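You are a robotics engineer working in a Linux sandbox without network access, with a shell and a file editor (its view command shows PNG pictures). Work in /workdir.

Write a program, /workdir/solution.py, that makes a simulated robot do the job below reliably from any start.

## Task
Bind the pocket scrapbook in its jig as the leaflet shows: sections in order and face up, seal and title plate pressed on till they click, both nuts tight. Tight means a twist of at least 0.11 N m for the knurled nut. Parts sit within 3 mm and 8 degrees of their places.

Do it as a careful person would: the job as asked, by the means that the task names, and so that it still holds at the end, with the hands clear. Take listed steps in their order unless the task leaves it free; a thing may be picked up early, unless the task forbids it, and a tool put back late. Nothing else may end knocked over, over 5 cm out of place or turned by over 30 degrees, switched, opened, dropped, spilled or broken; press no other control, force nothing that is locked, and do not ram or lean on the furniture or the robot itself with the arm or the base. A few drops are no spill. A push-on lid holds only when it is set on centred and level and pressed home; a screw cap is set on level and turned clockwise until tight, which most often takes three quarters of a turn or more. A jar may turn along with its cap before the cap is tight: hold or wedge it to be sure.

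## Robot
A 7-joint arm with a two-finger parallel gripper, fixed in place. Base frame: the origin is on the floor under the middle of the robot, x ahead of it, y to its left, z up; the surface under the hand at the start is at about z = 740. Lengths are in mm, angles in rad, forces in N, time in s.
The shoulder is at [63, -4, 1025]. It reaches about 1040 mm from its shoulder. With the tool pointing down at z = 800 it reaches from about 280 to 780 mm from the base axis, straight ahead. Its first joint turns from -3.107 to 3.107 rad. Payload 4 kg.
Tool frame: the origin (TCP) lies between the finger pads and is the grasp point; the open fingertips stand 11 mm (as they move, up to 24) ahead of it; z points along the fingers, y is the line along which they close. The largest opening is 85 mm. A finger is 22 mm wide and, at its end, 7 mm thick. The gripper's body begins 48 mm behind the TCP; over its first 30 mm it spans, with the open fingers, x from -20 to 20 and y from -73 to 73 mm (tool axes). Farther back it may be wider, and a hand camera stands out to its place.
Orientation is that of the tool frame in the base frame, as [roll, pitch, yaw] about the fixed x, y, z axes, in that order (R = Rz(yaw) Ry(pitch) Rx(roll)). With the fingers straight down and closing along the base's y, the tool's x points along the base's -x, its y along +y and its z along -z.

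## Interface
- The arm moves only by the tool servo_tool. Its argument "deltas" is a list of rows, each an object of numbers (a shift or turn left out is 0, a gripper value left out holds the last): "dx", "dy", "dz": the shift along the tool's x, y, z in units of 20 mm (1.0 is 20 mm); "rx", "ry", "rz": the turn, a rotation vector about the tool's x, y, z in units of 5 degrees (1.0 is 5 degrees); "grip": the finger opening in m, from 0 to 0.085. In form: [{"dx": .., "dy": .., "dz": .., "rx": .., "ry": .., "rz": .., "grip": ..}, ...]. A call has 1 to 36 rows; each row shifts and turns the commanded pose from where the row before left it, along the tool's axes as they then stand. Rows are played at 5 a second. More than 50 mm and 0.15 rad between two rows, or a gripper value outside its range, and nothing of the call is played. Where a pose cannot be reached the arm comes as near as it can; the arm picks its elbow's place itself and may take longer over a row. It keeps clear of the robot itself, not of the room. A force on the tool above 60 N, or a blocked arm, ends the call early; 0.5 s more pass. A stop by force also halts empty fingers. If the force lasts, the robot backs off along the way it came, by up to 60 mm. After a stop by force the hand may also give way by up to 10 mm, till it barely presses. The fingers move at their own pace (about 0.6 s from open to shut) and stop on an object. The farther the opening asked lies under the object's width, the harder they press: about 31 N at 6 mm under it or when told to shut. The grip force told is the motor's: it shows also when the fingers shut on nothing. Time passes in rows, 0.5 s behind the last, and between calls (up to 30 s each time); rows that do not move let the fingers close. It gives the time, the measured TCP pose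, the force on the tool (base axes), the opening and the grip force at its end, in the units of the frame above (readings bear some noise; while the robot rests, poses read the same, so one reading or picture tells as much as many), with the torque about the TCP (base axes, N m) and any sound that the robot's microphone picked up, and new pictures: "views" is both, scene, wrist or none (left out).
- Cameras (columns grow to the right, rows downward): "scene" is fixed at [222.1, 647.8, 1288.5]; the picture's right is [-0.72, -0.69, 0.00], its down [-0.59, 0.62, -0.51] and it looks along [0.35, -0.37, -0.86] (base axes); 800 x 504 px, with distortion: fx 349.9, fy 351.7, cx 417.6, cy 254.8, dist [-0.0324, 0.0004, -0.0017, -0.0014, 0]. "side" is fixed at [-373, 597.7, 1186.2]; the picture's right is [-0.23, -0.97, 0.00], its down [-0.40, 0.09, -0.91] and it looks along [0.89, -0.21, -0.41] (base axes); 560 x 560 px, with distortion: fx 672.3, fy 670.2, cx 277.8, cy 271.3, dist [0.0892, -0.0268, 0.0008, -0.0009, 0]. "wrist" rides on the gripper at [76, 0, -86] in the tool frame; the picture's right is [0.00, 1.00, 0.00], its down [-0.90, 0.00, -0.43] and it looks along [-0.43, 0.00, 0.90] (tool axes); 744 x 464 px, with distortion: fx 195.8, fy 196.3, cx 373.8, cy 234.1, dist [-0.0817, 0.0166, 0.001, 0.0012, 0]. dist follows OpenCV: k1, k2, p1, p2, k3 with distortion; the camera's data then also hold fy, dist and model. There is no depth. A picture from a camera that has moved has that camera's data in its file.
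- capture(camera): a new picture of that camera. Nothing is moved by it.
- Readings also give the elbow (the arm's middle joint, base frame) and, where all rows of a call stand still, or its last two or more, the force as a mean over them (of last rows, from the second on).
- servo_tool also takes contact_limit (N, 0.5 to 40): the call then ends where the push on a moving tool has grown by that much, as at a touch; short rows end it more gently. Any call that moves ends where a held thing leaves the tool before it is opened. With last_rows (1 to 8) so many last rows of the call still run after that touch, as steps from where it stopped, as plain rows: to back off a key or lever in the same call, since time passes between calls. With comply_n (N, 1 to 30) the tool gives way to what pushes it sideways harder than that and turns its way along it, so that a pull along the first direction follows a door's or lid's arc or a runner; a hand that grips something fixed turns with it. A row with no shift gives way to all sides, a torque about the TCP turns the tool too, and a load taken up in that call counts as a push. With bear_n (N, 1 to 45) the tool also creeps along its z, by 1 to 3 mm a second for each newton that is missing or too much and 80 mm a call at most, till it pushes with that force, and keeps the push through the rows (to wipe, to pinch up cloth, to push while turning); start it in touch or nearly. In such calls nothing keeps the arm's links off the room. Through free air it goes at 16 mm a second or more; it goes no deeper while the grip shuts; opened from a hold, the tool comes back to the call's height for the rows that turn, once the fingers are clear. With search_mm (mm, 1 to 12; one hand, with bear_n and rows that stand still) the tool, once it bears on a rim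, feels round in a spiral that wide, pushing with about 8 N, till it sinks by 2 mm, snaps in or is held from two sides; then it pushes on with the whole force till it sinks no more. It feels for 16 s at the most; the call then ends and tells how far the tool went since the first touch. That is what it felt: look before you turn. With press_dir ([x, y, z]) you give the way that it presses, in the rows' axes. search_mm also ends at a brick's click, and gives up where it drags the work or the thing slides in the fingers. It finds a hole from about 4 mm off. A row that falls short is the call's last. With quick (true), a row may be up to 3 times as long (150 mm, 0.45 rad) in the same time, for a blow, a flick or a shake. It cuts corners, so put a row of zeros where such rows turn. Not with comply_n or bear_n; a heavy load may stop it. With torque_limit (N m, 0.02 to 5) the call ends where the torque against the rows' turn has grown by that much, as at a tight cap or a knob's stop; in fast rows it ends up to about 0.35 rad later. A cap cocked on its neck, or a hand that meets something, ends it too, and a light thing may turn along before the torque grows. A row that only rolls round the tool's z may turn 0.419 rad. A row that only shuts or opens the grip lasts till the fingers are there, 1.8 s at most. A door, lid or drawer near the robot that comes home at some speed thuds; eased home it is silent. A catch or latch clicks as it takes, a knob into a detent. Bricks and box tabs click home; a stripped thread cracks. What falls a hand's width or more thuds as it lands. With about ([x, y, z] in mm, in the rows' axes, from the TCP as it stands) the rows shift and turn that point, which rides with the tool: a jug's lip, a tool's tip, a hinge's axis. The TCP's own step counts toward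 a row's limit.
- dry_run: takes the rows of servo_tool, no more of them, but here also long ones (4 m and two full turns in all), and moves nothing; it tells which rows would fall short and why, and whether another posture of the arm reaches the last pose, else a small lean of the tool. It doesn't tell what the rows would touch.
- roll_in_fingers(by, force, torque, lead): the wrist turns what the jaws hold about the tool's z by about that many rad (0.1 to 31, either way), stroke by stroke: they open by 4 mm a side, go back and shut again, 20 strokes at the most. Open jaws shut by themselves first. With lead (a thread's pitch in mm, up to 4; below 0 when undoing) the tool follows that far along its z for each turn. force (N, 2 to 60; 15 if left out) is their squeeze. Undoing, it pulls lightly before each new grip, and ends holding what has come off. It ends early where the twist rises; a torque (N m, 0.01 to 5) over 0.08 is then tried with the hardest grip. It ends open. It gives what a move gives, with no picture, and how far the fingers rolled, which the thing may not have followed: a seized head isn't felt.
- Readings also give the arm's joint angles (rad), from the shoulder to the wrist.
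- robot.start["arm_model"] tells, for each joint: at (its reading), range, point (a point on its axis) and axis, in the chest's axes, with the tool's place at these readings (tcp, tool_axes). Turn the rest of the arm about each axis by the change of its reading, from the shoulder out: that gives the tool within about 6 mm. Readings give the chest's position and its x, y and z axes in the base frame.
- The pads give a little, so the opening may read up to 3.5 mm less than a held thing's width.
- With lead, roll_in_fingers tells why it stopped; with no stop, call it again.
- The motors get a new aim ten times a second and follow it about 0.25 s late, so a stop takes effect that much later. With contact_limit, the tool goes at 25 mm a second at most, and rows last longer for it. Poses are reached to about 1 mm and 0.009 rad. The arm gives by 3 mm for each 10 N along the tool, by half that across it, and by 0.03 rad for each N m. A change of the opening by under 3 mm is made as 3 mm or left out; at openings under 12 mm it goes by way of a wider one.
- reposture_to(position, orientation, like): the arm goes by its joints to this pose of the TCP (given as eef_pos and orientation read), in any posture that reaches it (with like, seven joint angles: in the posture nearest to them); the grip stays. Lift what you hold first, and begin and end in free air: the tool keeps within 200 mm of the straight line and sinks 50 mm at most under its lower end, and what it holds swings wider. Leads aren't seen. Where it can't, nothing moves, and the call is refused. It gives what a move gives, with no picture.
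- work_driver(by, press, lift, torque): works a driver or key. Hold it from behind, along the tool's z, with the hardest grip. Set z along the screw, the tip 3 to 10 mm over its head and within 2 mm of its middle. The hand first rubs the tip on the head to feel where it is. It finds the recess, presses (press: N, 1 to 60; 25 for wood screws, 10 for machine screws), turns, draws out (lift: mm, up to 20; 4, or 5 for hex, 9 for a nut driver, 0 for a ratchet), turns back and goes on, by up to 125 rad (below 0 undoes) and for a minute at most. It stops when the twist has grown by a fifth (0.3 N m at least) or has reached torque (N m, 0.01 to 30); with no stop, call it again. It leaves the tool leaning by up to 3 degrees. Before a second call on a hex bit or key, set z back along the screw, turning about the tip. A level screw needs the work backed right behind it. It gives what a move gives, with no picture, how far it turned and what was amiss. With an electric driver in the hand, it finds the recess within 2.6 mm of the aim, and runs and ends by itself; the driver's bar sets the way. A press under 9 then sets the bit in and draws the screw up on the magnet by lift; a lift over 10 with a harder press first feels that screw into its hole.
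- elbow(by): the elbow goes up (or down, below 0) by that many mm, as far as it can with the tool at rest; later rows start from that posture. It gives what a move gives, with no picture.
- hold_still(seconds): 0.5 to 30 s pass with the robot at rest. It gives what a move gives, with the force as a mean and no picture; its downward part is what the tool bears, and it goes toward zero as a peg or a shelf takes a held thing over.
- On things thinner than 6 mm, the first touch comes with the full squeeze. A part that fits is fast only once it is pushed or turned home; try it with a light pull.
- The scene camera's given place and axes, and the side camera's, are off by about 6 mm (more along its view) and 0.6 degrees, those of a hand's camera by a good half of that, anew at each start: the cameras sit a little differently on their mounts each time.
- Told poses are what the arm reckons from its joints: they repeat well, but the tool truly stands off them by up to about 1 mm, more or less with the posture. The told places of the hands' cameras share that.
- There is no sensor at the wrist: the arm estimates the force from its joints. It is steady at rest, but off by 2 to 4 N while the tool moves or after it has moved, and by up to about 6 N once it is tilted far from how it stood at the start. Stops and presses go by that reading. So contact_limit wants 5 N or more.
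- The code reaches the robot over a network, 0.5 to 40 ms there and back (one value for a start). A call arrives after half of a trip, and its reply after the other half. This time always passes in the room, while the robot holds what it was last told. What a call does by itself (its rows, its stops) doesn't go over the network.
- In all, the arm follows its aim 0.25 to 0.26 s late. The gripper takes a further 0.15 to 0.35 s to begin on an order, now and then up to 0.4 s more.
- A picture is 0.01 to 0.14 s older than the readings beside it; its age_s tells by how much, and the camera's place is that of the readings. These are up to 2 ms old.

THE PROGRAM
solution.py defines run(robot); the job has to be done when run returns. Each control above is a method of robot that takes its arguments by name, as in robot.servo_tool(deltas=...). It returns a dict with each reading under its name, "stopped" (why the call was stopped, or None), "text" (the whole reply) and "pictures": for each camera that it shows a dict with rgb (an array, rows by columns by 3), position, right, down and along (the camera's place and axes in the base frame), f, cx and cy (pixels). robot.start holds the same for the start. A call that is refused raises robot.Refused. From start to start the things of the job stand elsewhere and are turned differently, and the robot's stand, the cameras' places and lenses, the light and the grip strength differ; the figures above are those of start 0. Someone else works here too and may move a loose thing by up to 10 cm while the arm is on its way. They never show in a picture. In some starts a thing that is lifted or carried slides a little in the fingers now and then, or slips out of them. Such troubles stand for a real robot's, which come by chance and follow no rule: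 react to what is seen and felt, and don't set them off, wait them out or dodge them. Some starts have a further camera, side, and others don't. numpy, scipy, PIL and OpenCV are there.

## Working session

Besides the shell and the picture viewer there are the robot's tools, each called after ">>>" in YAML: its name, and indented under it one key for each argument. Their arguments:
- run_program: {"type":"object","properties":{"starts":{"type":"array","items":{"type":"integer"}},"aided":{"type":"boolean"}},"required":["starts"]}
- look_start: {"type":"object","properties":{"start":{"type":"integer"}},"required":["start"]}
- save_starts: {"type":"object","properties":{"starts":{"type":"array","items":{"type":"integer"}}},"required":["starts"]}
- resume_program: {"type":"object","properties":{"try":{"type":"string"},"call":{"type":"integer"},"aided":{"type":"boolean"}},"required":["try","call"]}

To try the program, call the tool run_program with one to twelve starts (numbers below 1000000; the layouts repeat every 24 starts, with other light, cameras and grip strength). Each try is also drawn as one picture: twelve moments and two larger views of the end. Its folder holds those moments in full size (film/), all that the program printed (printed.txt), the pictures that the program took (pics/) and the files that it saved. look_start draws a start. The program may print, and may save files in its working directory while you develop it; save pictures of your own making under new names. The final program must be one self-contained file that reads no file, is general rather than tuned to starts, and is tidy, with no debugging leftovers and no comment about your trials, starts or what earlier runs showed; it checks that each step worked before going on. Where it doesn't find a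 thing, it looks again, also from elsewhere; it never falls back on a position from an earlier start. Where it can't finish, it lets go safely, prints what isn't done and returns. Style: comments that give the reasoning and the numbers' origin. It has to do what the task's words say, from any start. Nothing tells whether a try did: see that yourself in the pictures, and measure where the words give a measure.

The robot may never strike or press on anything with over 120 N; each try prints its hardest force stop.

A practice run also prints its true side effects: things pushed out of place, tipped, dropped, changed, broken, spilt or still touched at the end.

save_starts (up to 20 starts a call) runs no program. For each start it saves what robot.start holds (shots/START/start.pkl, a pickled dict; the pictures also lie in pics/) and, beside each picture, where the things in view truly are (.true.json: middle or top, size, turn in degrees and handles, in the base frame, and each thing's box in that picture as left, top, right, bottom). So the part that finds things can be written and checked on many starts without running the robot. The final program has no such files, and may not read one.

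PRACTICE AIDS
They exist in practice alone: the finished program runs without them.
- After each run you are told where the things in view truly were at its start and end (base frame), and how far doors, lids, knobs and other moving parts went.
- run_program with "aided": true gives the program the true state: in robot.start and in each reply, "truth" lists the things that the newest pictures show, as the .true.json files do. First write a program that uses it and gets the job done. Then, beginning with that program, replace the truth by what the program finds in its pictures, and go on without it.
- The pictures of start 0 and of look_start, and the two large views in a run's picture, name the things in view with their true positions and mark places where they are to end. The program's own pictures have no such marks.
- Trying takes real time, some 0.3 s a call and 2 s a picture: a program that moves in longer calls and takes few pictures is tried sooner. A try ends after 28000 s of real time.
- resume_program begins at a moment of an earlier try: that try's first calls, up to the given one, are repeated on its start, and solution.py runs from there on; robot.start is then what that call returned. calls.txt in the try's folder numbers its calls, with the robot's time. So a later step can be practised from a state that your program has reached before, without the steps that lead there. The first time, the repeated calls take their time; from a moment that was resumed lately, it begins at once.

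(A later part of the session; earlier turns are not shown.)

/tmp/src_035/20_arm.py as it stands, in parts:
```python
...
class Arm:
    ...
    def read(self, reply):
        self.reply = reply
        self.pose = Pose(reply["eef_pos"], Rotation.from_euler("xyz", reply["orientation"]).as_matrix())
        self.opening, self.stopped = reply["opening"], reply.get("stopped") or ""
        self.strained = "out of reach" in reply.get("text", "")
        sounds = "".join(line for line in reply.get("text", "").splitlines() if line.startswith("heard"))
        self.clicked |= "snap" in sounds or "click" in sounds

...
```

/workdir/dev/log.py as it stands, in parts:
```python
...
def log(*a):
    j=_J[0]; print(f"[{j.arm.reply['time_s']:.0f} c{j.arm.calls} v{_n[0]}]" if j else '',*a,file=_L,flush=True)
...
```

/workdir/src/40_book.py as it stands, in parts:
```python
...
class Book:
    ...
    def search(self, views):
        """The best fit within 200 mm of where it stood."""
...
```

```bash
cd /workdir; d=runs/044_start218; wc -l $d/log.txt $d/calls.txt; grep -n "STEP\|SETBACK\|REFUSED\|Setback" $d/log.txt | cut -c1-170 | head -60; cat dev/log.py | head -120
```

```text
  698 runs/044_start218/log.txt
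 1958 runs/044_start218/calls.txt
 2656 total
55:[933 c662 v19] SETBACK the arm can't get there
58:[939 c668 v19] SETBACK the arm can't get there
61:[944 c673 v19] SETBACK the arm can't get there
64:[950 c679 v19] SETBACK the arm can't get there
67:[956 c684 v19] SETBACK the arm can't get there
70:[961 c690 v19] SETBACK the arm can't get there
73:[966 c695 v19] SETBACK the arm can't get there
75:[971 c700 v19] SETBACK the arm can't get there
78:[977 c706 v19] SETBACK the arm can't get there
81:[982 c711 v19] SETBACK the arm can't get there
84:[988 c717 v19] SETBACK the arm can't get there
87:[993 c722 v19] SETBACK the arm can't get there
90:[999 c728 v19] SETBACK the arm can't get there
93:[1004 c733 v19] SETBACK the arm can't get there
95:[1008 c738 v19] SETBACK the arm can't get there
98:[1014 c744 v19] SETBACK the arm can't get there
101:[1019 c749 v19] SETBACK the arm can't get there
104:[1025 c755 v19] SETBACK the arm can't get there
107:[1030 c760 v19] SETBACK the arm can't get there
110:[1036 c766 v19] SETBACK the arm can't get there
113:[1042 c771 v19] SETBACK the arm can't get there
115:[1046 c776 v19] SETBACK the arm can't get there
118:[1052 c782 v19] SETBACK the arm can't get there
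121:[1057 c787 v19] SETBACK the arm can't get there
124:[1063 c793 v19] SETBACK the arm can't get there
127:[1069 c798 v19] SETBACK the arm can't get there
130:[1074 c804 v19] SETBACK the arm can't get there
133:[1080 c809 v19] SETBACK the arm can't get there
135:[1084 c814 v19] SETBACK the arm can't get there
138:[1090 c820 v19] SETBACK the arm can't get there
141:[1095 c825 v19] SETBACK the arm can't get there
144:[1101 c831 v19] SETBACK the arm can't get there
147:[1106 c836 v19] SETBACK the arm can't get there
150:[1112 c842 v19] SETBACK the arm can't get there
153:[1117 c847 v19] SETBACK the arm can't get there
155:[1122 c852 v19] SETBACK the arm can't get there
158:[1127 c858 v19] SETBACK the arm can't get there
161:[1133 c863 v19] SETBACK the arm can't get there
164:[1138 c869 v19] SETBACK the arm can't get there
167:[1144 c874 v19] SETBACK the arm can't get there
170:[1149 c880 v19] SETBACK the arm can't get there
173:[1154 c885 v19] SETBACK the arm can't get there
175:[1159 c890 v19] SETBACK the arm can't get there
178:[1165 c896 v19] SETBACK the arm can't get there
181:[1170 c901 v19] SETBACK the arm can't get there
184:[1175 c907 v19] SETBACK the arm can't get there
187:[1181 c912 v19] SETBACK the arm can't get there
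190:[1186 c918 v19] SETBACK the arm can't get there
193:[1191 c923 v19] SETBACK the arm can't get there
195:[1196 c928 v19] SETBACK the arm can't get there
198:[1202 c934 v19] SETBACK the arm can't get there
201:[1207 c939 v19] SETBACK the arm can't get there
204:[1212 c945 v19] SETBACK the arm can't get there
207:[1217 c950 v19] SETBACK the arm can't get there
210:[1223 c956 v19] SETBACK the arm can't get there
213:[1228 c961 v19] SETBACK the arm can't get there
215:[1233 c966 v19] SETBACK the arm can't get there
218:[1238 c972 v19] SETBACK the arm can't get there
221:[1244 c977 v19] SETBACK the arm can't get there
224:[1249 c983 v19] SETBACK the arm can't get there


# ---- dev logging
import json,os,sys,time,traceback
np.set_printoptions(precision=2,suppress=True,linewidth=200)
_n=[0]; _J=[None]; _L=open('log.txt','w')
def log(*a):
    j=_J[0]; print(f"[{j.arm.reply['time_s']:.0f} c{j.arm.calls} v{_n[0]}]" if j else '',*a,file=_L,flush=True)
def save(view,tag,arm=None):
    f=f'v{_n[0]:03d}_{tag}'; _n[0]+=1
    cv2.imwrite(f+'.png',view.rgb[...,::-1].astype(np.uint8),[cv2.IMWRITE_PNG_COMPRESSION,1])
    R=view.told.R
    d=dict(position=view.told.p.tolist(),right=R[:,0].tolist(),down=R[:,1].tolist(),along=R[:,2].tolist(),f=view.focal[0],fy=view.focal[1],cx=view.middle[0],cy=view.middle[1],dist=view.dist.tolist(),opening=view.opening)
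    d.update(eef=view.tool.p.tolist(),ori=Rotation.from_matrix(view.tool.R).as_euler('xyz').tolist(),mount=list(map(float,arm.mount)))
    json.dump(d,open(f+'.json','w')); view.name=f; return view
def P(p,ref=None):
    if ref is None and _J[0].book: ref=_J[0].stock.layout if _J[0].stock else _J[0].book.pose
    q=ref.inverse()@p if ref else p
    return f"({q.p[0]:.1f},{q.p[1]:.1f},{p.p[2]:.1f} y{math.degrees(q.yaw):.1f} t{math.degrees(q.tilt):.1f})"
def hook(cls,name,after=None,before=None):
    old=getattr(cls,name) if cls else globals()[name]
    def new(*a,**k):
        if before: before(*a,**k)
        r=old(*a,**k)
        if after: after(r,*a,**k)
        return r
    if cls: setattr(cls,name,new)
    else: globals()[name]=new
Arm.calls=-1
def _read(r,self,reply):
    self.calls+=1
    if self.stopped and 'as much as was asked' not in self.stopped: log('STOP',self.stopped[:110],P(self.pose),reply['force'],self.opening)
    if 'heard' in reply.get('text',''): log('HEARD',[l for l in reply['text'].splitlines() if 'heard' in l],reply['force'])
hook(Arm,'read',_read)
def _look(r,self):
    self.calls+=1; f=sys._getframe(2)
    while f.f_code.co_name in('look_from','look_closely','new'): f=f.f_back
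    save(r,f.f_code.co_name,self)
hook(Arm,'look',_look)
def _init(r,self,robot): _J[0]=self
hook(Job,'__init__',_init)
hook(Job,'calibrate',lambda r,self,*a:log('cal',r,self.book.pose.p,round(math.degrees(self.book.pose.yaw),2),self.arm.mount*[1,1,1,57.3,57.3,57.3]))
CAP=[70]; _n0=[0]
class TooLong(Exception): pass
import pickle
_PARTS={p.name:p for p in [v for v in list(globals().values()) if isinstance(v,Part)]+BOARDS+[f for q in (STRIP,PLATE,SEAL,NUT) for f in q.upset]}
class _Pk(pickle.Pickler):
    def persistent_id(self,o): return 'C:'+o.__name__ if isinstance(o,type) and globals().get(o.__name__) is o else o.name if isinstance(o,Part) else 'ROBOT' if o is _J[0].arm.robot else 'REPLY' if o is _J[0].arm.reply else 'VIEWS' if o is _J[0].book_views else None
def _dump(job):
    with open(f'state{job.arm.calls}.pkl','wb') as f: _Pk(f).dump(job)
def _load(path,robot):
    class U(pickle.Unpickler):
        def persistent_load(self,n): return globals()[n[2:]] if n[:2]=='C:' else robot if n=='ROBOT' else robot.start if n=='REPLY' else [] if n=='VIEWS' else _PARTS[n]
    return U(open(path,'rb')).load()
def _at(self,step,*a):
    try: _dump(self)
    except Exception as e: log('nodump',e)
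    _n0[0]=_n[0]; log('==',step.__name__,*[getattr(x,'name',x) for x in a],f'cpu {time.process_time():.0f}')
hook(Job,'attempt',before=_at)
def _cap(self):
    if _n[0]-_n0[0]>CAP[0]: _n0[0]=_n[0]; raise TooLong()
hook(Arm,'look',before=_cap)
def _ci(r,self,part):
    t,g=r; log(' grasp',part.name,P(t.pose),'side',round(math.degrees(g.side)),'lean',np.degrees(stance(g.tool)[1][:2]).round(),'roll',round(math.degrees(stance(g.over(t.pose))[0])),'cover',round(g.cover,1),'open',g.opening,'at',g.over(Pose((0,0,0)))((0,0,fingertip(g.width)))[:2].round(),'doubt',round(t.doubt(part),1))
hook(Job,'close_in',_ci)
_D=open('data.jsonl','w')
def rec(kind,view,part,pose,**k):
    print(json.dumps(dict(kind=kind,view=view.name,part=part.name,p=pose.p.tolist(),R=pose.R.tolist(),table=_J[0].stock.table.tolist(),**k)),file=_D,flush=True)
def _me(r,part,views,guess):
    log('  locate q',round(r.quality,2),P(r.pose),'from',P(guess))
    for v in views: rec('measure',v,part,r.pose,q=r.quality)
hook(Part,'locate',_me)
def _note(r,self,view,part,centre,half,rests):
    for t in r: rec('note',view,part,t.pose,q=t.quality)
    if part not in BOARDS or self.last_seen: log('  note',part.name,[(P(t.pose),round(float(t.quality),2)) for t in r])
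hook(Stock,'note',_note)
def _sb(r,self):
    for b in BOARDS:
        t=self.stock.named(b).get(b)
        log('  ',b.name,*((P(t.pose),'q',round(t.quality,2),'doubt',round(t.doubt(b),1),'next',round(min(t.doubt(o) for o in BOARDS if o is not b),1),'rival',round(min(o.doubt(b) for o in self.stock.boards if o is not t),1)) if t else ('NONE',)))
    nm=self.stock.named(BOARDS[0]).values(); log('   tracks',len(self.stock.boards),'bare',len(self.stock.bare),'false',[(P(t.pose),round(float(t.quality),2),round(min(t.doubt(b) for b in BOARDS))) for t in self.stock.boards if t not in nm])
hook(Job,'survey_boards',_sb)
hook(Stock,'unclear',lambda r,self:r and log('  unclear',[P(t.pose) for t in r]))
_F=[]
hook(Part,'in_jaws',lambda r,part,view,pose,side,pads:_F.__setitem__(slice(None),[view,r]))
hook(Part,'fit',lambda r,part,views,guess,sigma,*a:(tuple(sigma[:4]) in (JUST_GRIPPED[:4],UNMOVED[:4])) and _S.__setitem__(0,r))
_S=[None]
def _ch(r,self,view,first=False):
    d=self.grasp.tool@self.held; e=self.grasp.tool@self.seen
    log('  hold' if not r else '  hold MOVED',d.p,np.degrees(turn_vector(d.R)),*(('seen',e.p) if self.grasp.part.small else ()),'sup',round(_S[0].support,2),round(_F[1].support,2),'op',self.arm.opening)
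    rec('held',_F[0],self.grasp.part,self.arm.pose@self.seen,q=_S[0].quality)
hook(Job,'check_hold',_ch)
hook(Book,'search',lambda r,self,views:log('  search',P(r.pose),round(r.support,2),round(r.shown,2)))
def _bf(r,self,views,guess):
    d=guess.inverse()@r.pose; log('  bookfit'+' WEAK'*(not self.bears_out(r)),len(views),d.p[:2],round(math.degrees(d.yaw),1),'sup',round(r.support,2),'shown',round(r.shown,2))
hook(Book,'fit',_bf)
def _ob(r,part,views,seat):
    d=seat.inverse()@r.pose; log('  on_book',d.p,np.degrees(turn_vector(d.R)),'sup',round(r.support,2),'q',round(r.quality,2))
hook(Part,'on_book',_ob)
def _feel(r,self,goal,**k):
    if r or sys._getframe(2).f_code.co_name not in('reach_down','recover'): log('  feel',sys._getframe(2).f_code.co_name,r,'above goal',round(self.pose.p[2]-goal.p[2],1),'side',(self.pose.p-goal.p)[:2],'F',self.reply['force'])
hook(Arm,'feel',_feel)
hook(Arm,'bear',lambda r,self,force,**k:log('  bear',force,P(self.pose),self.reply['force'],self.clicked,*([self.reply['text'].splitlines()[:3]] if k else [])))
hook(Arm,'roll',lambda r,self,**k:log('  roll',P(self.pose),self.reply['ft_torque'],[l for l in self.reply['text'].splitlines() if any(w in l for w in('rolled','stroke','stopped'))]))
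hook(Job,'set_aside',lambda r,self:log(' SET ASIDE at',P(self.track.pose)))
hook(Job,'drag',before=lambda self,part,track:log(' DRAG',part.name,P(track.pose)))
hook(Job,'set_right',before=lambda self:log(' SET RIGHT'))
hook(Job,'roomy_place',lambda r,self,*a:log('  roomy',P(r),'tool',P(self.tool_for(r)),np.degrees(stance(self.tool_for(r))[0]).round()))
hook(Arm,'wipe',lambda r,self,way,force:log('  wiped',way,P(self.pose),self.reply['force']))
hook(Arm,'grip',lambda r,self,opening:sys._getframe(2).f_code.co_name=='grip_on' and log('  grip',round(opening),self.opening,self.reply['force']))
hook(Job,'refind_book',before=lambda *a:log(' REFIND BOOK'))
hook(Job,'touch',lambda r,self,point:log(' TOUCH',round(r,1)))
hook(Job,'reach_down',lambda r,self,track,grasp:(not r or grasp.part.small or grasp.cover<6) and log('  reach_down',r,P(track.pose),'over goal',round(track.pose.local(self.arm.pose.p)[2]-grasp.tool.p[2],1)))
hook(Job,'offer',lambda r,self,part,height,nudge=(0,0,0):(any(nudge) or part.small) and log('  offer',nudge,P(self.arm.pose),'goal',P(r)))
hook(Job,'recover',before=lambda self:log(' recover',type(sys.exc_info()[1]).__name__,P(self.arm.pose),self.arm.opening))
hook(Arm,'straighten',lambda r,self:log('  straighten swivel',round(self.swivel(),2)))
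hook(Job,'nut_is_on',lambda r,self:r and log('  NUT IS ON'))
hook(Arm,'raise_elbow',before=lambda self:abs(self.swivel())>.35 and log('  elbow',round(self.swivel(),2)))
hook(Job,'look_at_seal',lambda r,self:log('  SEAL close-up',P(r,self.book.seat(SEAL))))
_oi=Setback.__init__
```

```bash
cd /workdir; d=runs/044_start218; sed -n 30,60p $d/log.txt | cut -c1-200; echo ...; grep -n "^\[.*==" $d/log.txt; awk 'NR>225 && NR<345' $d/log.txt | grep -v "SETBACK the arm\|recover\|straighten\|bookfit" | cut -c1-210 | head -100
```

```text
[871 c620 v12]   feel reach_down True above goal 10.8 side [-0.48  0.15] F [0.1, -1.3, 0.8]
[872 c621 v12]   reach_down True (-176.8,-145.0,751.2 y-60.0 t0.0) over goal -0.0
[873 c622 v12]   grip 18 27.9 [-0.3, -0.5, -0.4]
[873 c623 v13]   hold [-0.1   0.18  0.01] [-0.14 -0.32 -0.09] seen [-0.96  0.66 -0.09] sup 0.97 0.88 op 27.9
[874 c624 v13]  SET RIGHT
[874 c624 v13]   roomy (-180.5,-140.5,750.0 y-59.1 t0.0) tool (-180.6,-140.7,767.4 y61.0 t0.4) 0.0
[878 c626 v13]   feel put_down True above goal 5.0 side [0.36 0.16] F [-0.3, -1.0, 0.9]
[886 c631 v13]   feel reach_down True above goal 10.9 side [2.35 3.52] F [-0.7, -0.4, 2.2]
[887 c632 v13]   reach_down True (-180.5,-140.5,751.3 y-59.1 t0.0) over goal -0.4
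[888 c633 v13]   grip 18 27.9 [-0.7, -1.3, 1.2]
[888 c634 v14]   hold [ 0.21 -0.37  0.26] [ 0.31  0.26 -0.  ] seen [ 0.14  0.17 -0.2 ] sup 0.77 0.81 op 27.9
[889 c635 v14]   roomy (-180.5,-140.5,769.8 y43.8 t66.6) tool (-170.0,-158.1,770.5 y120.7 t73.1) 63.0
[903 c638 v14]   feel put_down False above goal -0.3 side [-0.05  0.43] F [0.1, -3.2, 0.7]
[910 c643 v15]   note seal [('(-177.8,-148.8,746.9 y43.8 t0.0)', 0.63)]
[910 c643 v15]   note overturned seal []
[914 c645 v16]   note seal [('(-177.6,-148.6,746.9 y43.8 t0.0)', 0.63)]
[916 c647 v17]   locate q 0.69 (-177.5,-148.5,750.0 y59.1 t0.0) from (-177.8,-148.4,746.8 y62.7 t0.0)
[917 c648 v17]  grasp seal (-177.5,-148.5,750.0 y43.8 t0.0) side 0 lean [0. 0.] roll -16 cover 6.5 open 38 at [0. 0.] doubt 7.4
[920 c650 v17]   feel reach_down True above goal 10.6 side [0.33 0.04] F [-0.7, -1.4, 0.9]
[921 c651 v17]   reach_down True (-177.5,-148.5,751.0 y43.8 t0.0) over goal -0.2
[922 c652 v17]   grip 18 27.9 [-0.8, -1.6, 0.3]
[922 c653 v18]   hold [-0.23  0.    0.22] [-0.09  0.11 -0.05] seen [-0.05 -0.22  0.13] sup 0.49 0.55 op 27.9
[924 c654 v18]   elbow 0.42
[928 c657 v19]   bookfit 1 [-0.46  0.82] -0.4 sup 0.84 shown 0.22
[928 c657 v19]   elbow 1.1
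[933 c662 v19] SETBACK the arm can't get there
[933 c662 v19]  recover NoneType (-61.8,-72.3,797.0 y0.1 t0.1) 27.9
[934 c663 v19]   elbow 1.76
[939 c668 v19] SETBACK the arm can't get there
[939 c668 v19]   straighten swivel 1.85
[939 c668 v19]   elbow 1.85
...
17:[849 c604 v6] == press_on seal cpu 2
285:[1374 c1079 v29] == thread brass strip cpu 17
323:[1532 c1151 v48] == screw_on_nut cpu 88
528:[5618 c1595 v65] == screw_on_nut cpu 102
[1249 c983 v19]   elbow 1.87
[1256 c989 v19]   elbow 1.72
[1260 c994 v19]   elbow 1.87
[1266 c999 v19]   elbow 1.68
[1271 c1005 v19]   elbow 1.65
[1276 c1010 v19]   elbow 1.87
[1282 c1016 v19]   elbow 1.66
[1286 c1021 v19]   elbow 1.87
[1291 c1026 v19] STOP stopped in row 3: the held thing left the tool; the commanded pose is now the measured one (-117.7,-49.2,836.0 y3.4 t3.5) [-0.8, -1.1, -1.3] 17.3
[1291 c1026 v19] HEARD ['heard: thud'] [-0.8, -1.1, -1.3]
[1291 c1026 v19] SETBACK stopped in row 3: the held thing left the tool; the commanded pose is now the measured one
[1293 c1027 v19]   elbow 1.73
[1298 c1033 v19]   elbow 1.89
[1325 c1045 v22]   note seal [('(-119.1,-47.2,747.0 y3.3 t0.0)', 0.47)]
[1325 c1045 v22]   note overturned seal []
[1332 c1047 v23]   note seal [('(-119.7,-47.8,747.0 y3.3 t0.0)', 0.56)]
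[1334 c1049 v24]   locate q 0.46 (-119.8,-47.8,747.0 y-37.5 t0.0) from (-119.7,-47.8,747.0 y-34.4 t0.0)
[1335 c1050 v24]  grasp seal (-119.8,-47.8,747.0 y3.3 t0.0) side 0 lean [0. 0.] roll -57 cover 3.5 open 38 at [0. 0.] doubt 8.7
[1338 c1052 v24]   feel reach_down True above goal 10.8 side [ 0.2 -0.1] F [-0.6, -0.3, 0.7]
[1339 c1053 v24]   reach_down True (-119.8,-47.8,748.2 y3.3 t0.0) over goal -0.1
[1340 c1054 v24]   grip 18 25.8 [-0.2, -0.1, -0.3]
[1340 c1055 v25]   hold MOVED [-0.26 -0.28 -6.16] [ 0.24 -0.14 -0.22] seen [-0.26 -0.28 -6.16] sup 0.39 0.63 op 25.8
[1347 c1059 v27]   hold [-0.26 -0.28 -6.16] [ 0.24 -0.14 -0.22] seen [-0.26 -0.28 -6.16] sup 0.6 0.63 op 25.5
[1349 c1061 v27]   offer (0, 0, 0) (10.2,-23.4,847.5 y0.4 t0.4) goal (10.3,-23.2,841.6 y0.3 t0.3)
[1351 c1062 v27]   feel press_on False above goal 2.0 side [ 0.22 -0.24] F [0.1, -1.2, 3.0]
[1354 c1065 v28]   hold [-0.26 -0.28 -6.16] [ 0.24 -0.14 -0.22] seen [-0.26 -0.28 -6.16] sup 0.55 0.61 op 25.5
[1355 c1066 v28]   offer (0, 0, 0) (10.4,-23.2,847.3 y0.4 t0.2) goal (10.3,-23.2,841.6 y0.3 t0.3)
[1357 c1067 v28]   feel press_on False above goal 1.8 side [0.22 0.16] F [0.8, -2.2, 5.1]
[1359 c1070 v29]   hold [-0.26 -0.28 -6.16] [ 0.24 -0.14 -0.22] seen [-0.26 -0.28 -6.16] sup 0.51 0.54 op 25.5
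[1362 c1072 v29]   offer (0, 0, 0) (10.2,-23.5,847.3 y0.4 t0.3) goal (10.3,-23.2,841.6 y0.3 t0.3)
[1363 c1073 v29]   feel press_on False above goal 2.0 side [0.32 0.56] F [-1.5, -0.6, 3.3]
[1364 c1074 v29] SETBACK the seal doesn't meet the front cover
[1372 c1077 v29]   feel put_down False above goal 0.4 side [0.49 0.03] F [-0.1, -0.3, 0.8]
[1374 c1079 v29]  SET ASIDE at (157.3,-83.5,750.0 y16.0 t0.0)
[1374 c1079 v29] RESULT the seal doesn't meet the front cover
[1374 c1079 v29] == thread brass strip cpu 17
[1382 c1086 v32]   note brass strip []
[1397 c1088 v33]   note brass strip []
[1413 c1090 v34]   note brass strip []
[1428 c1092 v35]   note brass strip []
[1443 c1094 v36]   note brass strip [('(-32.7,121.6,754.4 y-77.8 t0.1)', 0.97), ('(238.0,135.4,774.5 y-75.7 t3.2)', 0.54)]
[1459 c1096 v37]   note brass strip [('(-32.6,121.3,754.0 y-78.0 t0.4)', 0.97)]
[1462 c1098 v38]   locate q 0.87 (-32.8,121.5,754.2 y-78.0 t0.0) from (-32.6,121.3,754.0 y-78.0 t0.4)
[1463 c1099 v38]  grasp brass strip (-32.8,121.5,754.2 y-78.0 t0.0) side 90 lean [0. 0.] roll -49 cover 7.5 open 25 at [0. 0.] doubt 0.6
[1466 c1101 v38]   feel reach_down True above goal 6.0 side [0.18 0.19] F [0.4, -1.0, 0.5]
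[1468 c1103 v38]   grip 6 16.0 [0.5, -0.9, -1.2]
[1468 c1104 v39]   hold [-0.22  0.26  0.51] [-0.47 -0.02  0.44] sup 0.93 0.93 op 16.0
[1477 c1108 v41]   hold [-0.22  0.26  0.51] [-0.47 -0.02  0.44] sup 0.8 0.83 op 16.0
[1485 c1114 v41]   feel slide_on False above goal 0.0 side [-0.18 -0.14] F [0.7, -0.9, -0.6]
[1485 c1115 v42]   hold [-0.87 -0.26  0.07] [ 0.27 -0.05 -0.37] sup 0.73 0.9 op 16.0
[1486 c1116 v42]   feel slide_on False above goal 0.2 side [ 0.42 -0.04] F [1.4, -0.8, -1.6]
[1489 c1121 v44]   on_book [-0.18 -0.69  0.67] [1.56 2.38 0.69] sup 0.77 q 0.0
[1494 c1123 v44]   feel touch True above goal 4.3 side [ 0.25 -0.55] F [-0.5, -1.8, 1.2]
[1494 c1123 v44]  TOUCH 0.3
[1495 c1124 v44]   bear 10 (-15.2,0.1,835.1 y90.2 t0.2) [-2.3, -4.5, 9.6] False
[1496 c1125 v44] RESULT None
[1499 c1128 v45]   note nut [('(-148.7,149.8,750.5 y0.0 t0.0)', 0.74)]
[1504 c1130 v46]   note nut [('(-148.7,150.2,750.4 y0.0 t0.0)', 0.75)]
[1505 c1132 v47]   locate q 0.78 (-148.7,150.2,750.5 y0.0 t0.0) from (-148.7,150.2,750.4 y0.0 t0.0)
[1506 c1133 v47]  grasp nut (-148.7,150.2,750.5 y0.0 t0.0) side 0 lean [0. 0.] roll -71 cover 9.0 open 30 at [0. 0.] doubt 5.0
[1510 c1135 v47]   feel reach_down True above goal 9.6 side [-0.19 -0.32] F [-0.1, -0.6, 0.6]
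[1511 c1136 v47]   reach_down True (-148.7,150.2,751.2 y0.0 t0.0) over goal -0.2
[1512 c1137 v47]   grip 6 15.6 [0.2, -0.4, -1.0]
[1512 c1138 v48]   hold [0.19 0.   0.38] [-0.03 -0.   -0.16] seen [ 0.05 -0.17  0.33] sup 0.92 0.92 op 15.6
[1513 c1139 v48]  SET RIGHT
[1513 c1139 v48]   roomy (-161.0,-1.8,764.0 y96.5 t71.6) tool (-159.3,-15.9,768.5 y97.1 t71.6) 31.0
[1519 c1142 v48]   elbow 0.47
[1526 c1146 v48]   elbow 0.41
[1530 c1149 v48]   feel put_down True above goal 10.9 side [0.73 0.28] F [1.7, -3.2, -0.8]
[1532 c1151 v48] == screw_on_nut cpu 88
[1540 c1155 v48]   elbow 0.7
[1544 c1160 v50]   elbow 0.44
[1548 c1163 v51]   note nut [('(-162.0,-14.7,750.5 y0.0 t0.0)', 0.92)]
[1548 c1163 v51]   note tipped nut []
[1551 c1165 v52]   note nut [('(-161.9,-14.6,750.5 y0.0 t0.0)', 0.92)]
[1551 c1165 v52]   elbow 0.51
[1554 c1168 v53]   locate q 0.84 (-161.8,-14.5,753.5 y0.0 t0.0) from (-161.9,-14.6,750.5 y0.0 t0.0)
[1556 c1169 v53]  grasp nut (-161.8,-14.5,753.5 y0.0 t0.0) side 60 lean [0. 0.] roll -6 cover 9.0 open 30 at [0. 0.] doubt 1.7
[1559 c1171 v53]   feel reach_down True above goal 10.1 side [-0.11  0.01] F [0.3, -1.0, 0.2]
[1560 c1172 v53]   reach_down True (-161.8,-14.5,754.7 y0.0 t0.0) over goal 0.3
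[1561 c1173 v53]   grip 6 15.6 [0.3, -0.4, -2.1]
[1561 c1174 v54]   hold [-0.01 -0.02 -0.32] [-0.15  0.32  0.02] seen [-0.86  0.13 -0.27] sup 0.91 0.87 op 15.6
[1562 c1176 v55]   elbow 0.49
[1571 c1179 v56]   hold [-0.01 -0.02 -0.32] [-0.15  0.32  0.02] seen [-0.86  0.13 -0.27] sup 0.89 0.89 op 15.6
[1578 c1185 v56]   offer (0, 0, 0) (-19.6,35.5,856.0 y60.5 t0.8) goal (-19.3,36.0,837.1 y60.3 t0.4)
[1580 c1187 v56]   feel set_nut True above goal 9.6 side [0.57 0.65] F [0.3, -1.0, 0.5]
[1584 c1190 v56]   feel set_nut False above goal 0.6 side [ 0.47 -0.38] F [0.4, -0.5, 0.4]
[1584 c1190 v56] SETBACK the nut meets no post
```

```bash
cd /workdir; d=runs/044_start218; sed -n 640,672p $d/calls.txt | cut -c1-260; grep -c reposture $d/calls.txt; grep reposture $d/calls.txt | head -5 | cut -c1-400
```

```text
640 905.0 s servo_tool
641 906.1 s servo_tool
642 910.4 s servo_tool
643 910.4 s capture
644 914.4 s servo_tool
645 914.4 s capture
646 915.9 s servo_tool
647 915.9 s capture
648 917.3 s servo_tool
649 918.4 s servo_tool
650 920.4 s servo_tool
651 921.3 s servo_tool
652 922.4 s servo_tool
653 922.4 s capture
654 923.6 s servo_tool
655 924.9 s elbow
656 927.5 s servo_tool
657 927.5 s capture
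658 928.4 s elbow
659 929.2 s elbow
660 930.0 s elbow
661 930.9 s elbow
662 933.1 s servo_tool
663 934.0 s servo_tool
664 934.9 s elbow
665 935.7 s elbow
666 936.5 s elbow
667 937.3 s elbow
668 938.8 s servo_tool
669 939.8 s elbow
670 940.6 s elbow
671 941.4 s elbow
672 942.2 s elbow
2
2 6.1 s reposture_to
1039 1317.3 s reposture_to
```

```bash
cd /workdir; d=runs/044_start218; awk 'NR>=345 && NR<385' $d/log.txt | cut -c1-230; echo; awk 'NR>=528 && NR<560' $d/log.txt | cut -c1-200; grep -n "class TippedNut" -A42 src/30_parts.py; grep -n "class Nut" -A40 src/30_parts.py | head -60
```

```text
[1584 c1190 v56]  recover NoneType (-18.8,35.6,837.3 y60.3 t0.8) 15.0
[1586 c1191 v56]   elbow 0.59
[1598 c1194 v56]   feel put_down True above goal 4.7 side [0.53 0.97] F [0.0, -0.6, -0.5]
[1601 c1196 v56]  SET ASIDE at (-161.0,-1.8,753.5 y-8.0 t0.0)
[1602 c1197 v56]   elbow 0.63
[1608 c1203 v58]   bookfit 2 [-0.42 -0.88] -0.1 sup 0.68 shown 0.94
[1608 c1203 v58]   elbow 0.64
[1612 c1206 v59]   note nut [('(-161.4,-0.7,753.5 y-8.0 t0.0)', 0.92)]
[1612 c1206 v59]   elbow 0.46
[1616 c1209 v60]   locate q 0.85 (-161.4,-0.6,753.5 y-8.0 t0.0) from (-161.4,-0.7,753.5 y-8.0 t0.0)
[1617 c1210 v60]  grasp nut (-161.4,-0.6,753.5 y-8.0 t0.0) side 75 lean [0. 0.] roll 0 cover 9.0 open 30 at [0. 0.] doubt 1.7
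[1620 c1212 v60]   feel reach_down True above goal 10.1 side [-0.27  0.07] F [0.2, -0.1, 0.7]
[1621 c1213 v60]   reach_down True (-161.4,-0.6,754.7 y-8.0 t0.0) over goal 0.3
[1622 c1214 v60]   grip 6 15.6 [0.6, -0.6, -1.7]
[1622 c1215 v61]   hold [-0.03 -0.13 -0.31] [-0.18 -0.22  0.02] seen [-0.5  -0.36 -0.29] sup 0.92 0.9 op 15.6
[1624 c1217 v62]   bookfit WEAK 1 [ 0.22 -1.71] -2.1 sup 0.39 shown 0.51
[1625 c1218 v62]  REFIND BOOK
[1625 c1218 v62]   elbow 0.47
[1629 c1222 v63]   elbow 0.44
[1632 c1225 v64]   search (-0.5,1.3,758.7 y0.5 t0.0) 0.74 1.0
[1632 c1225 v64]   elbow 0.39
[1642 c1228 v65]   hold [-0.03 -0.13 -0.31] [-0.18 -0.22  0.02] seen [-0.5  -0.36 -0.29] sup 0.88 0.87 op 15.0
[1642 c1228 v65]   bookfit 1 [ 0.03 -0.38] -0.5 sup 0.78 shown 0.45
[1643 c1229 v65]   offer (0, 0, 0) (-19.3,36.4,855.3 y60.4 t0.5) goal (-19.6,36.2,837.1 y60.4 t0.3)
[1646 c1231 v65]   feel set_nut True above goal 10.3 side [0.   0.43] F [-0.6, -1.2, 1.3]
[1649 c1234 v65]   feel set_nut True above goal 9.6 side [-0.09  0.21] F [0.4, -1.1, 0.1]
[1651 c1235 v65]   bear 8 (-19.3,36.8,846.7 y60.4 t0.4) [-0.6, -2.7, 8.1] False
[1655 c1239 v65]   feel set_nut True above goal 9.5 side [0.07 0.08] F [0.0, -0.8, 0.2]
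[1656 c1240 v65]   bear 8 (-18.6,37.8,846.7 y60.4 t0.2) [-1.3, -2.4, 8.4] False
[1661 c1244 v65]   feel set_nut True above goal 9.8 side [-0.05  0.14] F [-0.1, -1.6, -0.8]
[1662 c1245 v65]   bear 8 (-20.0,35.5,847.0 y60.4 t0.7) [-1.4, -3.2, 7.5] False
[1668 c1250 v65]   feel set_nut True above goal 8.4 side [ 0.18 -0.14] F [0.5, -1.0, -1.0]
[1670 c1251 v65]   bear 8 (-18.4,35.7,837.4 y60.4 t0.2) [-2.1, -3.4, 7.3] False
[1727 c1255 v65]   roll (-20.1,35.4,841.5 y-152.8 t0.3) [0.05, 0.18, -0.08] ['fingers rolled: 10.001', 'strokes: 5']
[1779 c1261 v65]   roll (-19.7,35.5,841.7 y173.9 t0.5) [-0.01, -0.23, -0.17] ['fingers rolled: 10.001', 'strokes: 5']
[1826 c1264 v65]   roll (-19.8,35.9,842.8 y141.0 t0.6) [-0.01, 0.07, -0.08] ['fingers rolled: 10.001', 'strokes: 5']
[1872 c1266 v65]   roll (-18.6,36.4,841.7 y108.2 t0.5) [0.14, -0.1, 0.02] ['fingers rolled: 10.001', 'strokes: 5']
[1919 c1268 v65]   roll (-19.7,35.8,841.5 y74.8 t0.2) [-0.02, -0.13, 0.15] ['fingers rolled: 10.001', 'strokes: 4']
[1975 c1271 v65]   roll (-19.7,35.8,842.1 y-138.5 t0.1) [-0.11, -0.07, -0.13] ['fingers rolled: 10.001', 'strokes: 5']
[2022 c1273 v65]   roll (-19.0,36.2,841.9 y-171.6 t0.4) [-0.15, 0.08, -0.07] ['fingers rolled: 10.001', 'strokes: 5']

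[5618 c1595 v65] == screw_on_nut cpu 102
[5622 c1597 v65]   feel touch True above goal 4.9 side [-0.08  0.36] F [-1.3, 0.6, -1.5]
[5622 c1597 v65]  TOUCH 0.9
[5623 c1598 v65]   bear 8 (-19.7,36.6,846.4 y-152.5 t0.2) [-3.0, -1.8, 8.3] False
[5627 c1601 v65]   feel nut_is_on False above goal -1.1 side [-0.38  0.36] F [-0.7, -0.3, -1.3]
[5630 c1603 v65]   NUT IS ON
[5678 c1606 v65]   roll (-20.4,36.1,841.6 y174.3 t0.3) [-0.31, -0.26, -0.06] ['fingers rolled: 10.001', 'strokes: 5']
[5725 c1608 v65]   roll (-20.2,35.9,843.0 y141.2 t0.4) [-0.46, -0.4, -0.09] ['fingers rolled: 10.001', 'strokes: 5']
[5776 c1614 v65]   roll (-18.8,35.4,841.8 y108.0 t0.2) [-0.28, -0.27, -0.11] ['fingers rolled: 10.001', 'strokes: 5']
[5824 c1618 v65]   roll (-20.2,36.2,841.8 y75.0 t0.3) [-0.45, -0.29, -0.25] ['fingers rolled: 10.001', 'strokes: 4']
[5879 c1620 v65]   roll (-20.6,35.5,841.9 y-138.0 t0.2) [-0.61, -0.19, -0.18] ['fingers rolled: 10.001', 'strokes: 5']
[5928 c1624 v65]   roll (-19.0,35.9,842.0 y-171.5 t0.3) [-0.36, -0.29, -0.17] ['fingers rolled: 10.001', 'strokes: 5']
[5974 c1626 v65]   roll (-20.3,35.5,840.9 y155.8 t0.2) [-0.21, -0.18, -0.13] ['fingers rolled: 10.001', 'strokes: 5']
[5974 c1626 v65] SETBACK the nut isn't tight
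[5974 c1626 v65]  recover NoneType (-20.3,35.5,840.9 y155.8 t0.2) 23.1
[5980 c1629 v65]   feel touch True above goal 4.9 side [0.12 0.36] F [-0.4, 0.4, -1.0]
[5980 c1629 v65]  TOUCH 0.9
[5981 c1630 v65]   bear 8 (-19.5,36.5,846.4 y155.8 t0.2) [-2.4, -2.0, 8.8] False
[5985 c1633 v65]   feel nut_is_on False above goal -0.6 side [-0.08  0.06] F [-0.2, 1.2, -1.5]
[5988 c1635 v65]   NUT IS ON
[6038 c1640 v65]   roll (-20.5,36.3,841.7 y122.4 t0.3) [-0.39, -0.12, -0.19] ['fingers rolled: 10.001', 'strokes: 5']
[6084 c1642 v65]   roll (-20.0,35.8,841.8 y89.2 t0.2) [-0.32, -0.06, -0.1] ['fingers rolled: 10.001', 'strokes: 4']
[6130 c1644 v65]   roll (-20.5,35.7,841.5 y56.1 t0.2) [-0.24, -0.07, -0.33] ['fingers rolled: 10.001', 'strokes: 4']
[6185 c1646 v65]   roll (-20.4,35.7,841.1 y-157.2 t0.6) [-0.51, -0.2, -0.24] ['fingers rolled: 10.001', 'strokes: 5']
[6233 c1649 v65]   roll (-20.1,34.9,842.0 y169.5 t0.1) [-0.37, -0.23, -0.22] ['fingers rolled: 10.001', 'strokes: 5']
[6280 c1651 v65]   roll (-19.6,35.1,842.1 y136.3 t0.4) [-0.48, -0.39, -0.23] ['fingers rolled: 10.001', 'strokes: 5']
[6326 c1653 v65]   roll (-19.3,35.7,842.2 y103.1 t0.7) [-0.1, -0.19, -0.23] ['fingers rolled: 10.001', 'strokes: 5']
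[6326 c1653 v65] SETBACK the nut isn't tight
[6326 c1653 v65]  recover NoneType (-19.3,35.7,842.2 y103.1 t0.7) 23.1
[6331 c1656 v65]   feel touch True above goal 4.7 side [ 0.52 -0.94] F [-1.0, -0.4, -0.7]
[6331 c1656 v65]  TOUCH 0.7
[6332 c1657 v65]   bear 8 (-19.1,35.2,846.2 y103.1 t0.2) [-2.9, -2.8, 9.4] False
443:class TippedNut(Part):
444-    """A nut that has fallen on its side; x runs along its bore."""
445-
446-    name = "tipped nut"
447-    half, thick, width = (5.25, 8.0), 15.4, 16.0
448-    flat = rectangle(half, piece=4, trim=1)
449-    step = 0.9
450-    yaws = half_turn(10)
451-    twins = spins = sides = (0.0, math.pi)
452-    tips = 2.0
453-    lean = (0.0, 1.05)  # it stays up to 0.58
454-
455-    def shape(self, eye):
456-        middle, bore = -self.thick / 2 * UP, heading(0) * self.half[0]
457-        sight = unit((eye - middle) * (0, 1, 1))
458-        across = np.cross(heading(0), sight)
459-        outlines = [line(middle + 8 * out - 0.8 * bore, middle + 8 * out + 0.8 * bore, out, 4) for out in (across, -across)]
460-        for end in (bore, -bore):  # of the end that faces the eye, the lower half makes the outline
461-            rim = [middle + end + 8 * (math.cos(a) * across + math.sin(a) * sight * np.sign((end - eye) @ end))
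462-                   for a in np.linspace(0.4, math.pi - 0.4, 4)]
463-            outlines += [line(a, b, unit(end)) for a, b in zip(rim, rim[1:])]
464-        return joined(outlines)
465-
466-    def likeness(self, view, pose):
467-        return brassiness(view.colours(pose, rectangle((3, 5), z=-2, trim=0)),
468-                          view.colours(pose, rectangle((11, 13), z=-8, trim=0)), 25)
469-
470-
471-class StripOnEdge(Part):
472-    """The strip when it stands on a long edge, most likely leaning on something."""
473-
474-    name = "brass strip on its edge"
475-    half, thick, width, slack = (1.5, 51.0), 16.0, 3.0, 6.0
476-    flat = rectangle((4, 51))  # seen from aside, it covers more than its own width
477-    twins = spins = (0.0, math.pi)
478-    least = 0.42
479-    perches, tipping_rolls, rests = False, (), ()
480-    tips = 9.0
481-    shifts, rolls, most_level_roll = Strip.shifts, Strip.rolls, Strip.most_level_roll
482-    lean = (0.55, 0.0)  # it stays up to 0.19, and may be held 0.21 askew
483-
484-    def shape(self, eye):
485-        return rectangle(self.half, sign=1).silhouette(eye, self.thick)
421:class Nut(Part):
422-    name = "nut"
423-    half, thick, width = (8.0, 8.0), 10.5, 16.0
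424-    bore = circle((0, 0, 0), 2.6, 4, sign=1, weight=1.5)
425-    flat = circle((0, 0, 0), 8) + bore
426-    step = 0.9
427-    yaws = (0.0,)
428-    sides = spins = np.radians(np.arange(0, 360, 15))
429-    tips = 1.5
430-    most_pitch = 0.0
431-
432-    def shape(self, eye):
433-        return circle((0, 0, 0), 8, 10).upper_rim(eye) + self.bore
434-
435-    def likeness(self, view, pose):
436-        """A smooth face round a dark bore, and another colour beyond it on most sides."""
437-        face, beyond = (np.log(view.colours(pose, circle((0, 0, 0), radius, 4))) for radius in (5.3, 10.5))
438-        rough = np.abs(face - (np.roll(face, 1, 0) + np.roll(face, -1, 0)) / 2).mean()  # a gleam changes smoothly
439-        apart = np.percentile(np.abs(beyond - np.median(face, 0)).max(-1), 30)
440-        return ramp(hole_contrast(view, pose, 0, 0).mean(), -0.1, -0.4) * ramp(rough, 0.14, 0.07) * ramp(apart, 0, 0.15)
441-
442-
443-class TippedNut(Part):
444-    """A nut that has fallen on its side; x runs along its bore."""
445-
446-    name = "tipped nut"
447-    half, thick, width = (5.25, 8.0), 15.4, 16.0
448-    flat = rectangle(half, piece=4, trim=1)
449-    step = 0.9
450-    yaws = half_turn(10)
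451-    twins = spins = sides = (0.0, math.pi)
452-    tips = 2.0
453-    lean = (0.0, 1.05)  # it stays up to 0.58
454-
455-    def shape(self, eye):
456-        middle, bore = -self.thick / 2 * UP, heading(0) * self.half[0]
457-        sight = unit((eye - middle) * (0, 1, 1))
458-        across = np.cross(heading(0), sight)
459-        outlines = [line(middle + 8 * out - 0.8 * bore, middle + 8 * out + 0.8 * bore, out, 4) for out in (across, -across)]
460-        for end in (bore, -bore):  # of the end that faces the eye, the lower half makes the outline
461-            rim = [middle + end + 8 * (math.cos(a) * across + math.sin(a) * sight * np.sign((end - eye) @ end))
```

```bash
cd /workdir/dev; cat t61.py | head -30; python - <<'E'
import cv2,glob,numpy as np
d='/workdir/runs/044_start218/'
ims=[]
for n in (46,47,52,53,59,60):
    f=glob.glob(d+f'v{n:03d}_*.png')[0]; im=cv2.imread(f); print(f)
    c=im[200:380,282:462]
    ims.append(cv2.resize(c,None,fx=2.6,fy=2.6,interpolation=cv2.INTER_CUBIC))
cv2.imwrite('/workdir/view/a.png',np.vstack([np.hstack(ims[:3]),np.hstack(ims[3:])]))
E
```

```text
from t41 import *
def pick(run,n): return [f for f in views(run) if f'/v{n:03d}' in f][0]
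def pics(run,ns,cols=3,scale=0.6,crop=None):
    ims=[]
    for n in ns:
        r,n=(run,n) if isinstance(n,int) else n
        im=cv2.imread(pick(r,n)+'.png')
        if crop: im=im[crop[1]:crop[3],crop[0]:crop[2]]
        im=cv2.resize(im,None,fx=scale,fy=scale,interpolation=cv2.INTER_CUBIC); cv2.putText(im,str(n),(5,18),0,0.6,(0,0,255),2); ims.append(im)
    while len(ims)%cols: ims.append(0*ims[0])
    cv2.imwrite('/workdir/view/a.png',np.vstack([np.hstack(ims[k:k+cols]) for k in range(0,len(ims),cols)]))
if __name__=='__main__':
    pics(sys.argv[1],[int(a) for a in sys.argv[2].split(',')],int(sys.argv[3]) if len(sys.argv)>3 else 3,float(sys.argv[4]) if len(sys.argv)>4 else .6,[int(a) for a in sys.argv[5].split(',')] if len(sys.argv)>5 else None)
/workdir/runs/044_start218/v046_close_in.png
/workdir/runs/044_start218/v047_lift.png
/workdir/runs/044_start218/v052_close_in.png
/workdir/runs/044_start218/v053_lift.png
/workdir/runs/044_start218/v059_close_in.png
/workdir/runs/044_start218/v060_lift.png
```

View /workdir/view/a.png

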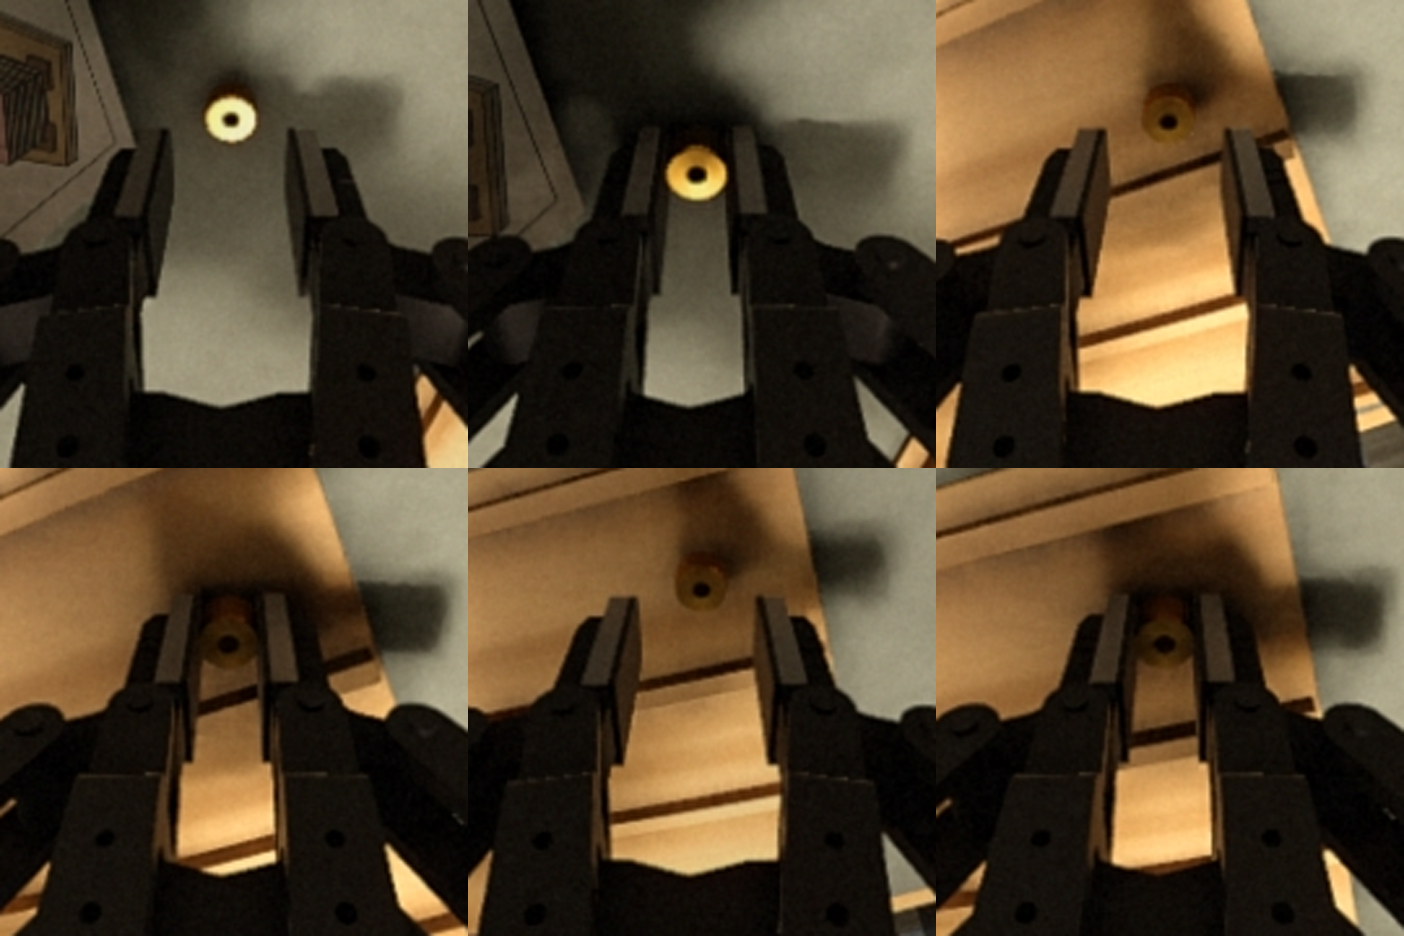

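```bash
cd /workdir; cat dev/resume.py; cat > solution.py <<'E'
import numpy as np, math
def run(robot):
    r=robot.start
    def show(t,r): print(t,r.get('eef_pos'),r.get('orientation'),[ (k,r[k]) for k in r if 'joint' in k or k=='elbow'], r.get('stopped'))
    print([k for k in r]); show('start',r)
    print([(j['range']) for j in r['arm_model']['joints']] if 'arm_model' in r and 'joints' in r['arm_model'] else r.get('arm_model'))
    r=robot.elbow(by=100); show('elbow',r); print(r['text'][:400])
    r=robot.elbow(by=100); show('elbow',r); print(r['text'][:200])
    p=np.array(r['eef_pos']); away=math.atan2(p[1],p[0]-60); d=min(math.hypot(p[0]-60,p[1]),500)
    for place,like in (([60+d*math.cos(away),d*math.sin(away),985],True),([60+d*math.cos(away),d*math.sin(away),985],False)):
        try:
            r=robot.reposture_to(position=place,orientation=[math.pi,0,away],**(dict(like=[away,.3,0,1.5,0,1.3,0]) if like else {})); show('rep',r); break
        except robot.Refused as e: print('REFUSED',e)
E
grep -h "bear 8" runs/035_*/log.txt | head -5 | cut -c1-150; grep -c "meets no post" runs/03[345]_*/log.txt | grep -v ":0"; python - <<'E'
import re,glob
for f in sorted(glob.glob('/workdir/runs/03[345]_*/log.txt')):
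    L=open(f).read().splitlines(); out=[]
    for i,l in enumerate(L):
        if 'offer' in l: k=0; m=re.search(r'goal \(.*?,.*?,([\d.]+)',l); g=float(m[1])
        if 'feel set_nut' in l:
            k+=1
            if k==1: tip=g+float(re.search(r'above goal ([-\d.]+)',l)[1])
        if 'bear 8' in l and 'feel set_nut' in L[i-1]:
            out.append(round(float(re.search(r'\(.*?,.*?,([\d.]+)',l)[1])-tip,1))
    print(out,end=' ')
E
```

```text
# ---- dev harness: goes on from a saved state
def _resume(robot,path):
    job=_load('/workdir/runs/'+path,robot); _J[0]=job
    for p in (STRIP,PLATE,SEAL,NUT): job.stock.others.setdefault(p.upset[0],[])
    job.arm.read(robot.hold_still(seconds=0.5)); job.arm.aim=job.arm.pose
    return job
def _lost(job,part,at):
    job.stock.tracks(part).clear() if part is not NUT else None
    job.stock.disturbed.add(part); job.stock.last_seen=job.stock.layout@Pose.level(at[:3],at[3])
def _steps(job,*steps):
    for s in steps:
        t=job.attempt(*s); log('RESULT',t); print(t)
    job.withdraw()
def run(robot):
    try: _main(robot)
    except TooLong: log('TOO LONG'); print('too long')
    except Exception: log(traceback.format_exc()); print('EXCEPTION')
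[640 c504 v163]   bear 8 (-18.8,35.4,841.1 y60.6 t0.4) [-2.9, -1.7, 8.6] False
[895 c563 v173]   bear 8 (-18.9,-34.7,841.6 y44.9 t0.2) [-2.9, -1.2, 8.4] False
[703 c528 v167]   bear 8 (-18.8,34.4,845.5 y60.6 t0.0) [-1.7, -2.3, 7.1] False
[709 c533 v167]   bear 8 (-18.6,36.5,841.0 y60.7 t0.1) [-0.8, 2.5, 2.8] False
[1001 c613 v180]   bear 8 (-19.2,-35.0,841.2 y45.4 t0.2) [-1.8, -0.4, 8.6] False
runs/033_start178/log.txt:1
runs/034_start206/log.txt:1
runs/034_start208/log.txt:1
[0.0, -0.1] [-4.2, -0.3, -0.2, -4.8] [-0.1, -3.8] [-0.1, -0.1] [-0.1, -0.1, -4.8] [-0.1, 0.0] [0.0] [-0.1, -4.8] [-0.1, -0.1] [0.0, 0.0] [] [0.0, -0.3] [0.0, 0.0] [] [-0.1, -0.1] [0.0, -0.1] [-4.7, -0.4, -0.5, -0.7, -0.5, -0.6, -0.6, -0.4, -0.7, -4.6, 0.0, -0.3, -0.3] [-0.1, 0.0] [-0.0, -0.2, -0.3, -4.7] [-0.1, -0.7, -5.9] [-0.1, -0.2, -0.2, -0.5, -5.0, -0.1] [-0.1, -0.1, 0.1, -4.6] [] [-0.1, 0.0] [-5.0, -4.8] [-0.4, -4.9, -4.9] [-5.0, -0.1, -0.2, -0.3, -4.8] [-4.7, -4.9] [-5.0, -4.8] [-4.6, -4.8] [-4.5, -4.9] [] [-4.9, -0.5, -0.2, -5.0] [-4.8, -4.7] [-4.8, -0.1, -0.4, -5.0] [-4.5, -4.7] 
```

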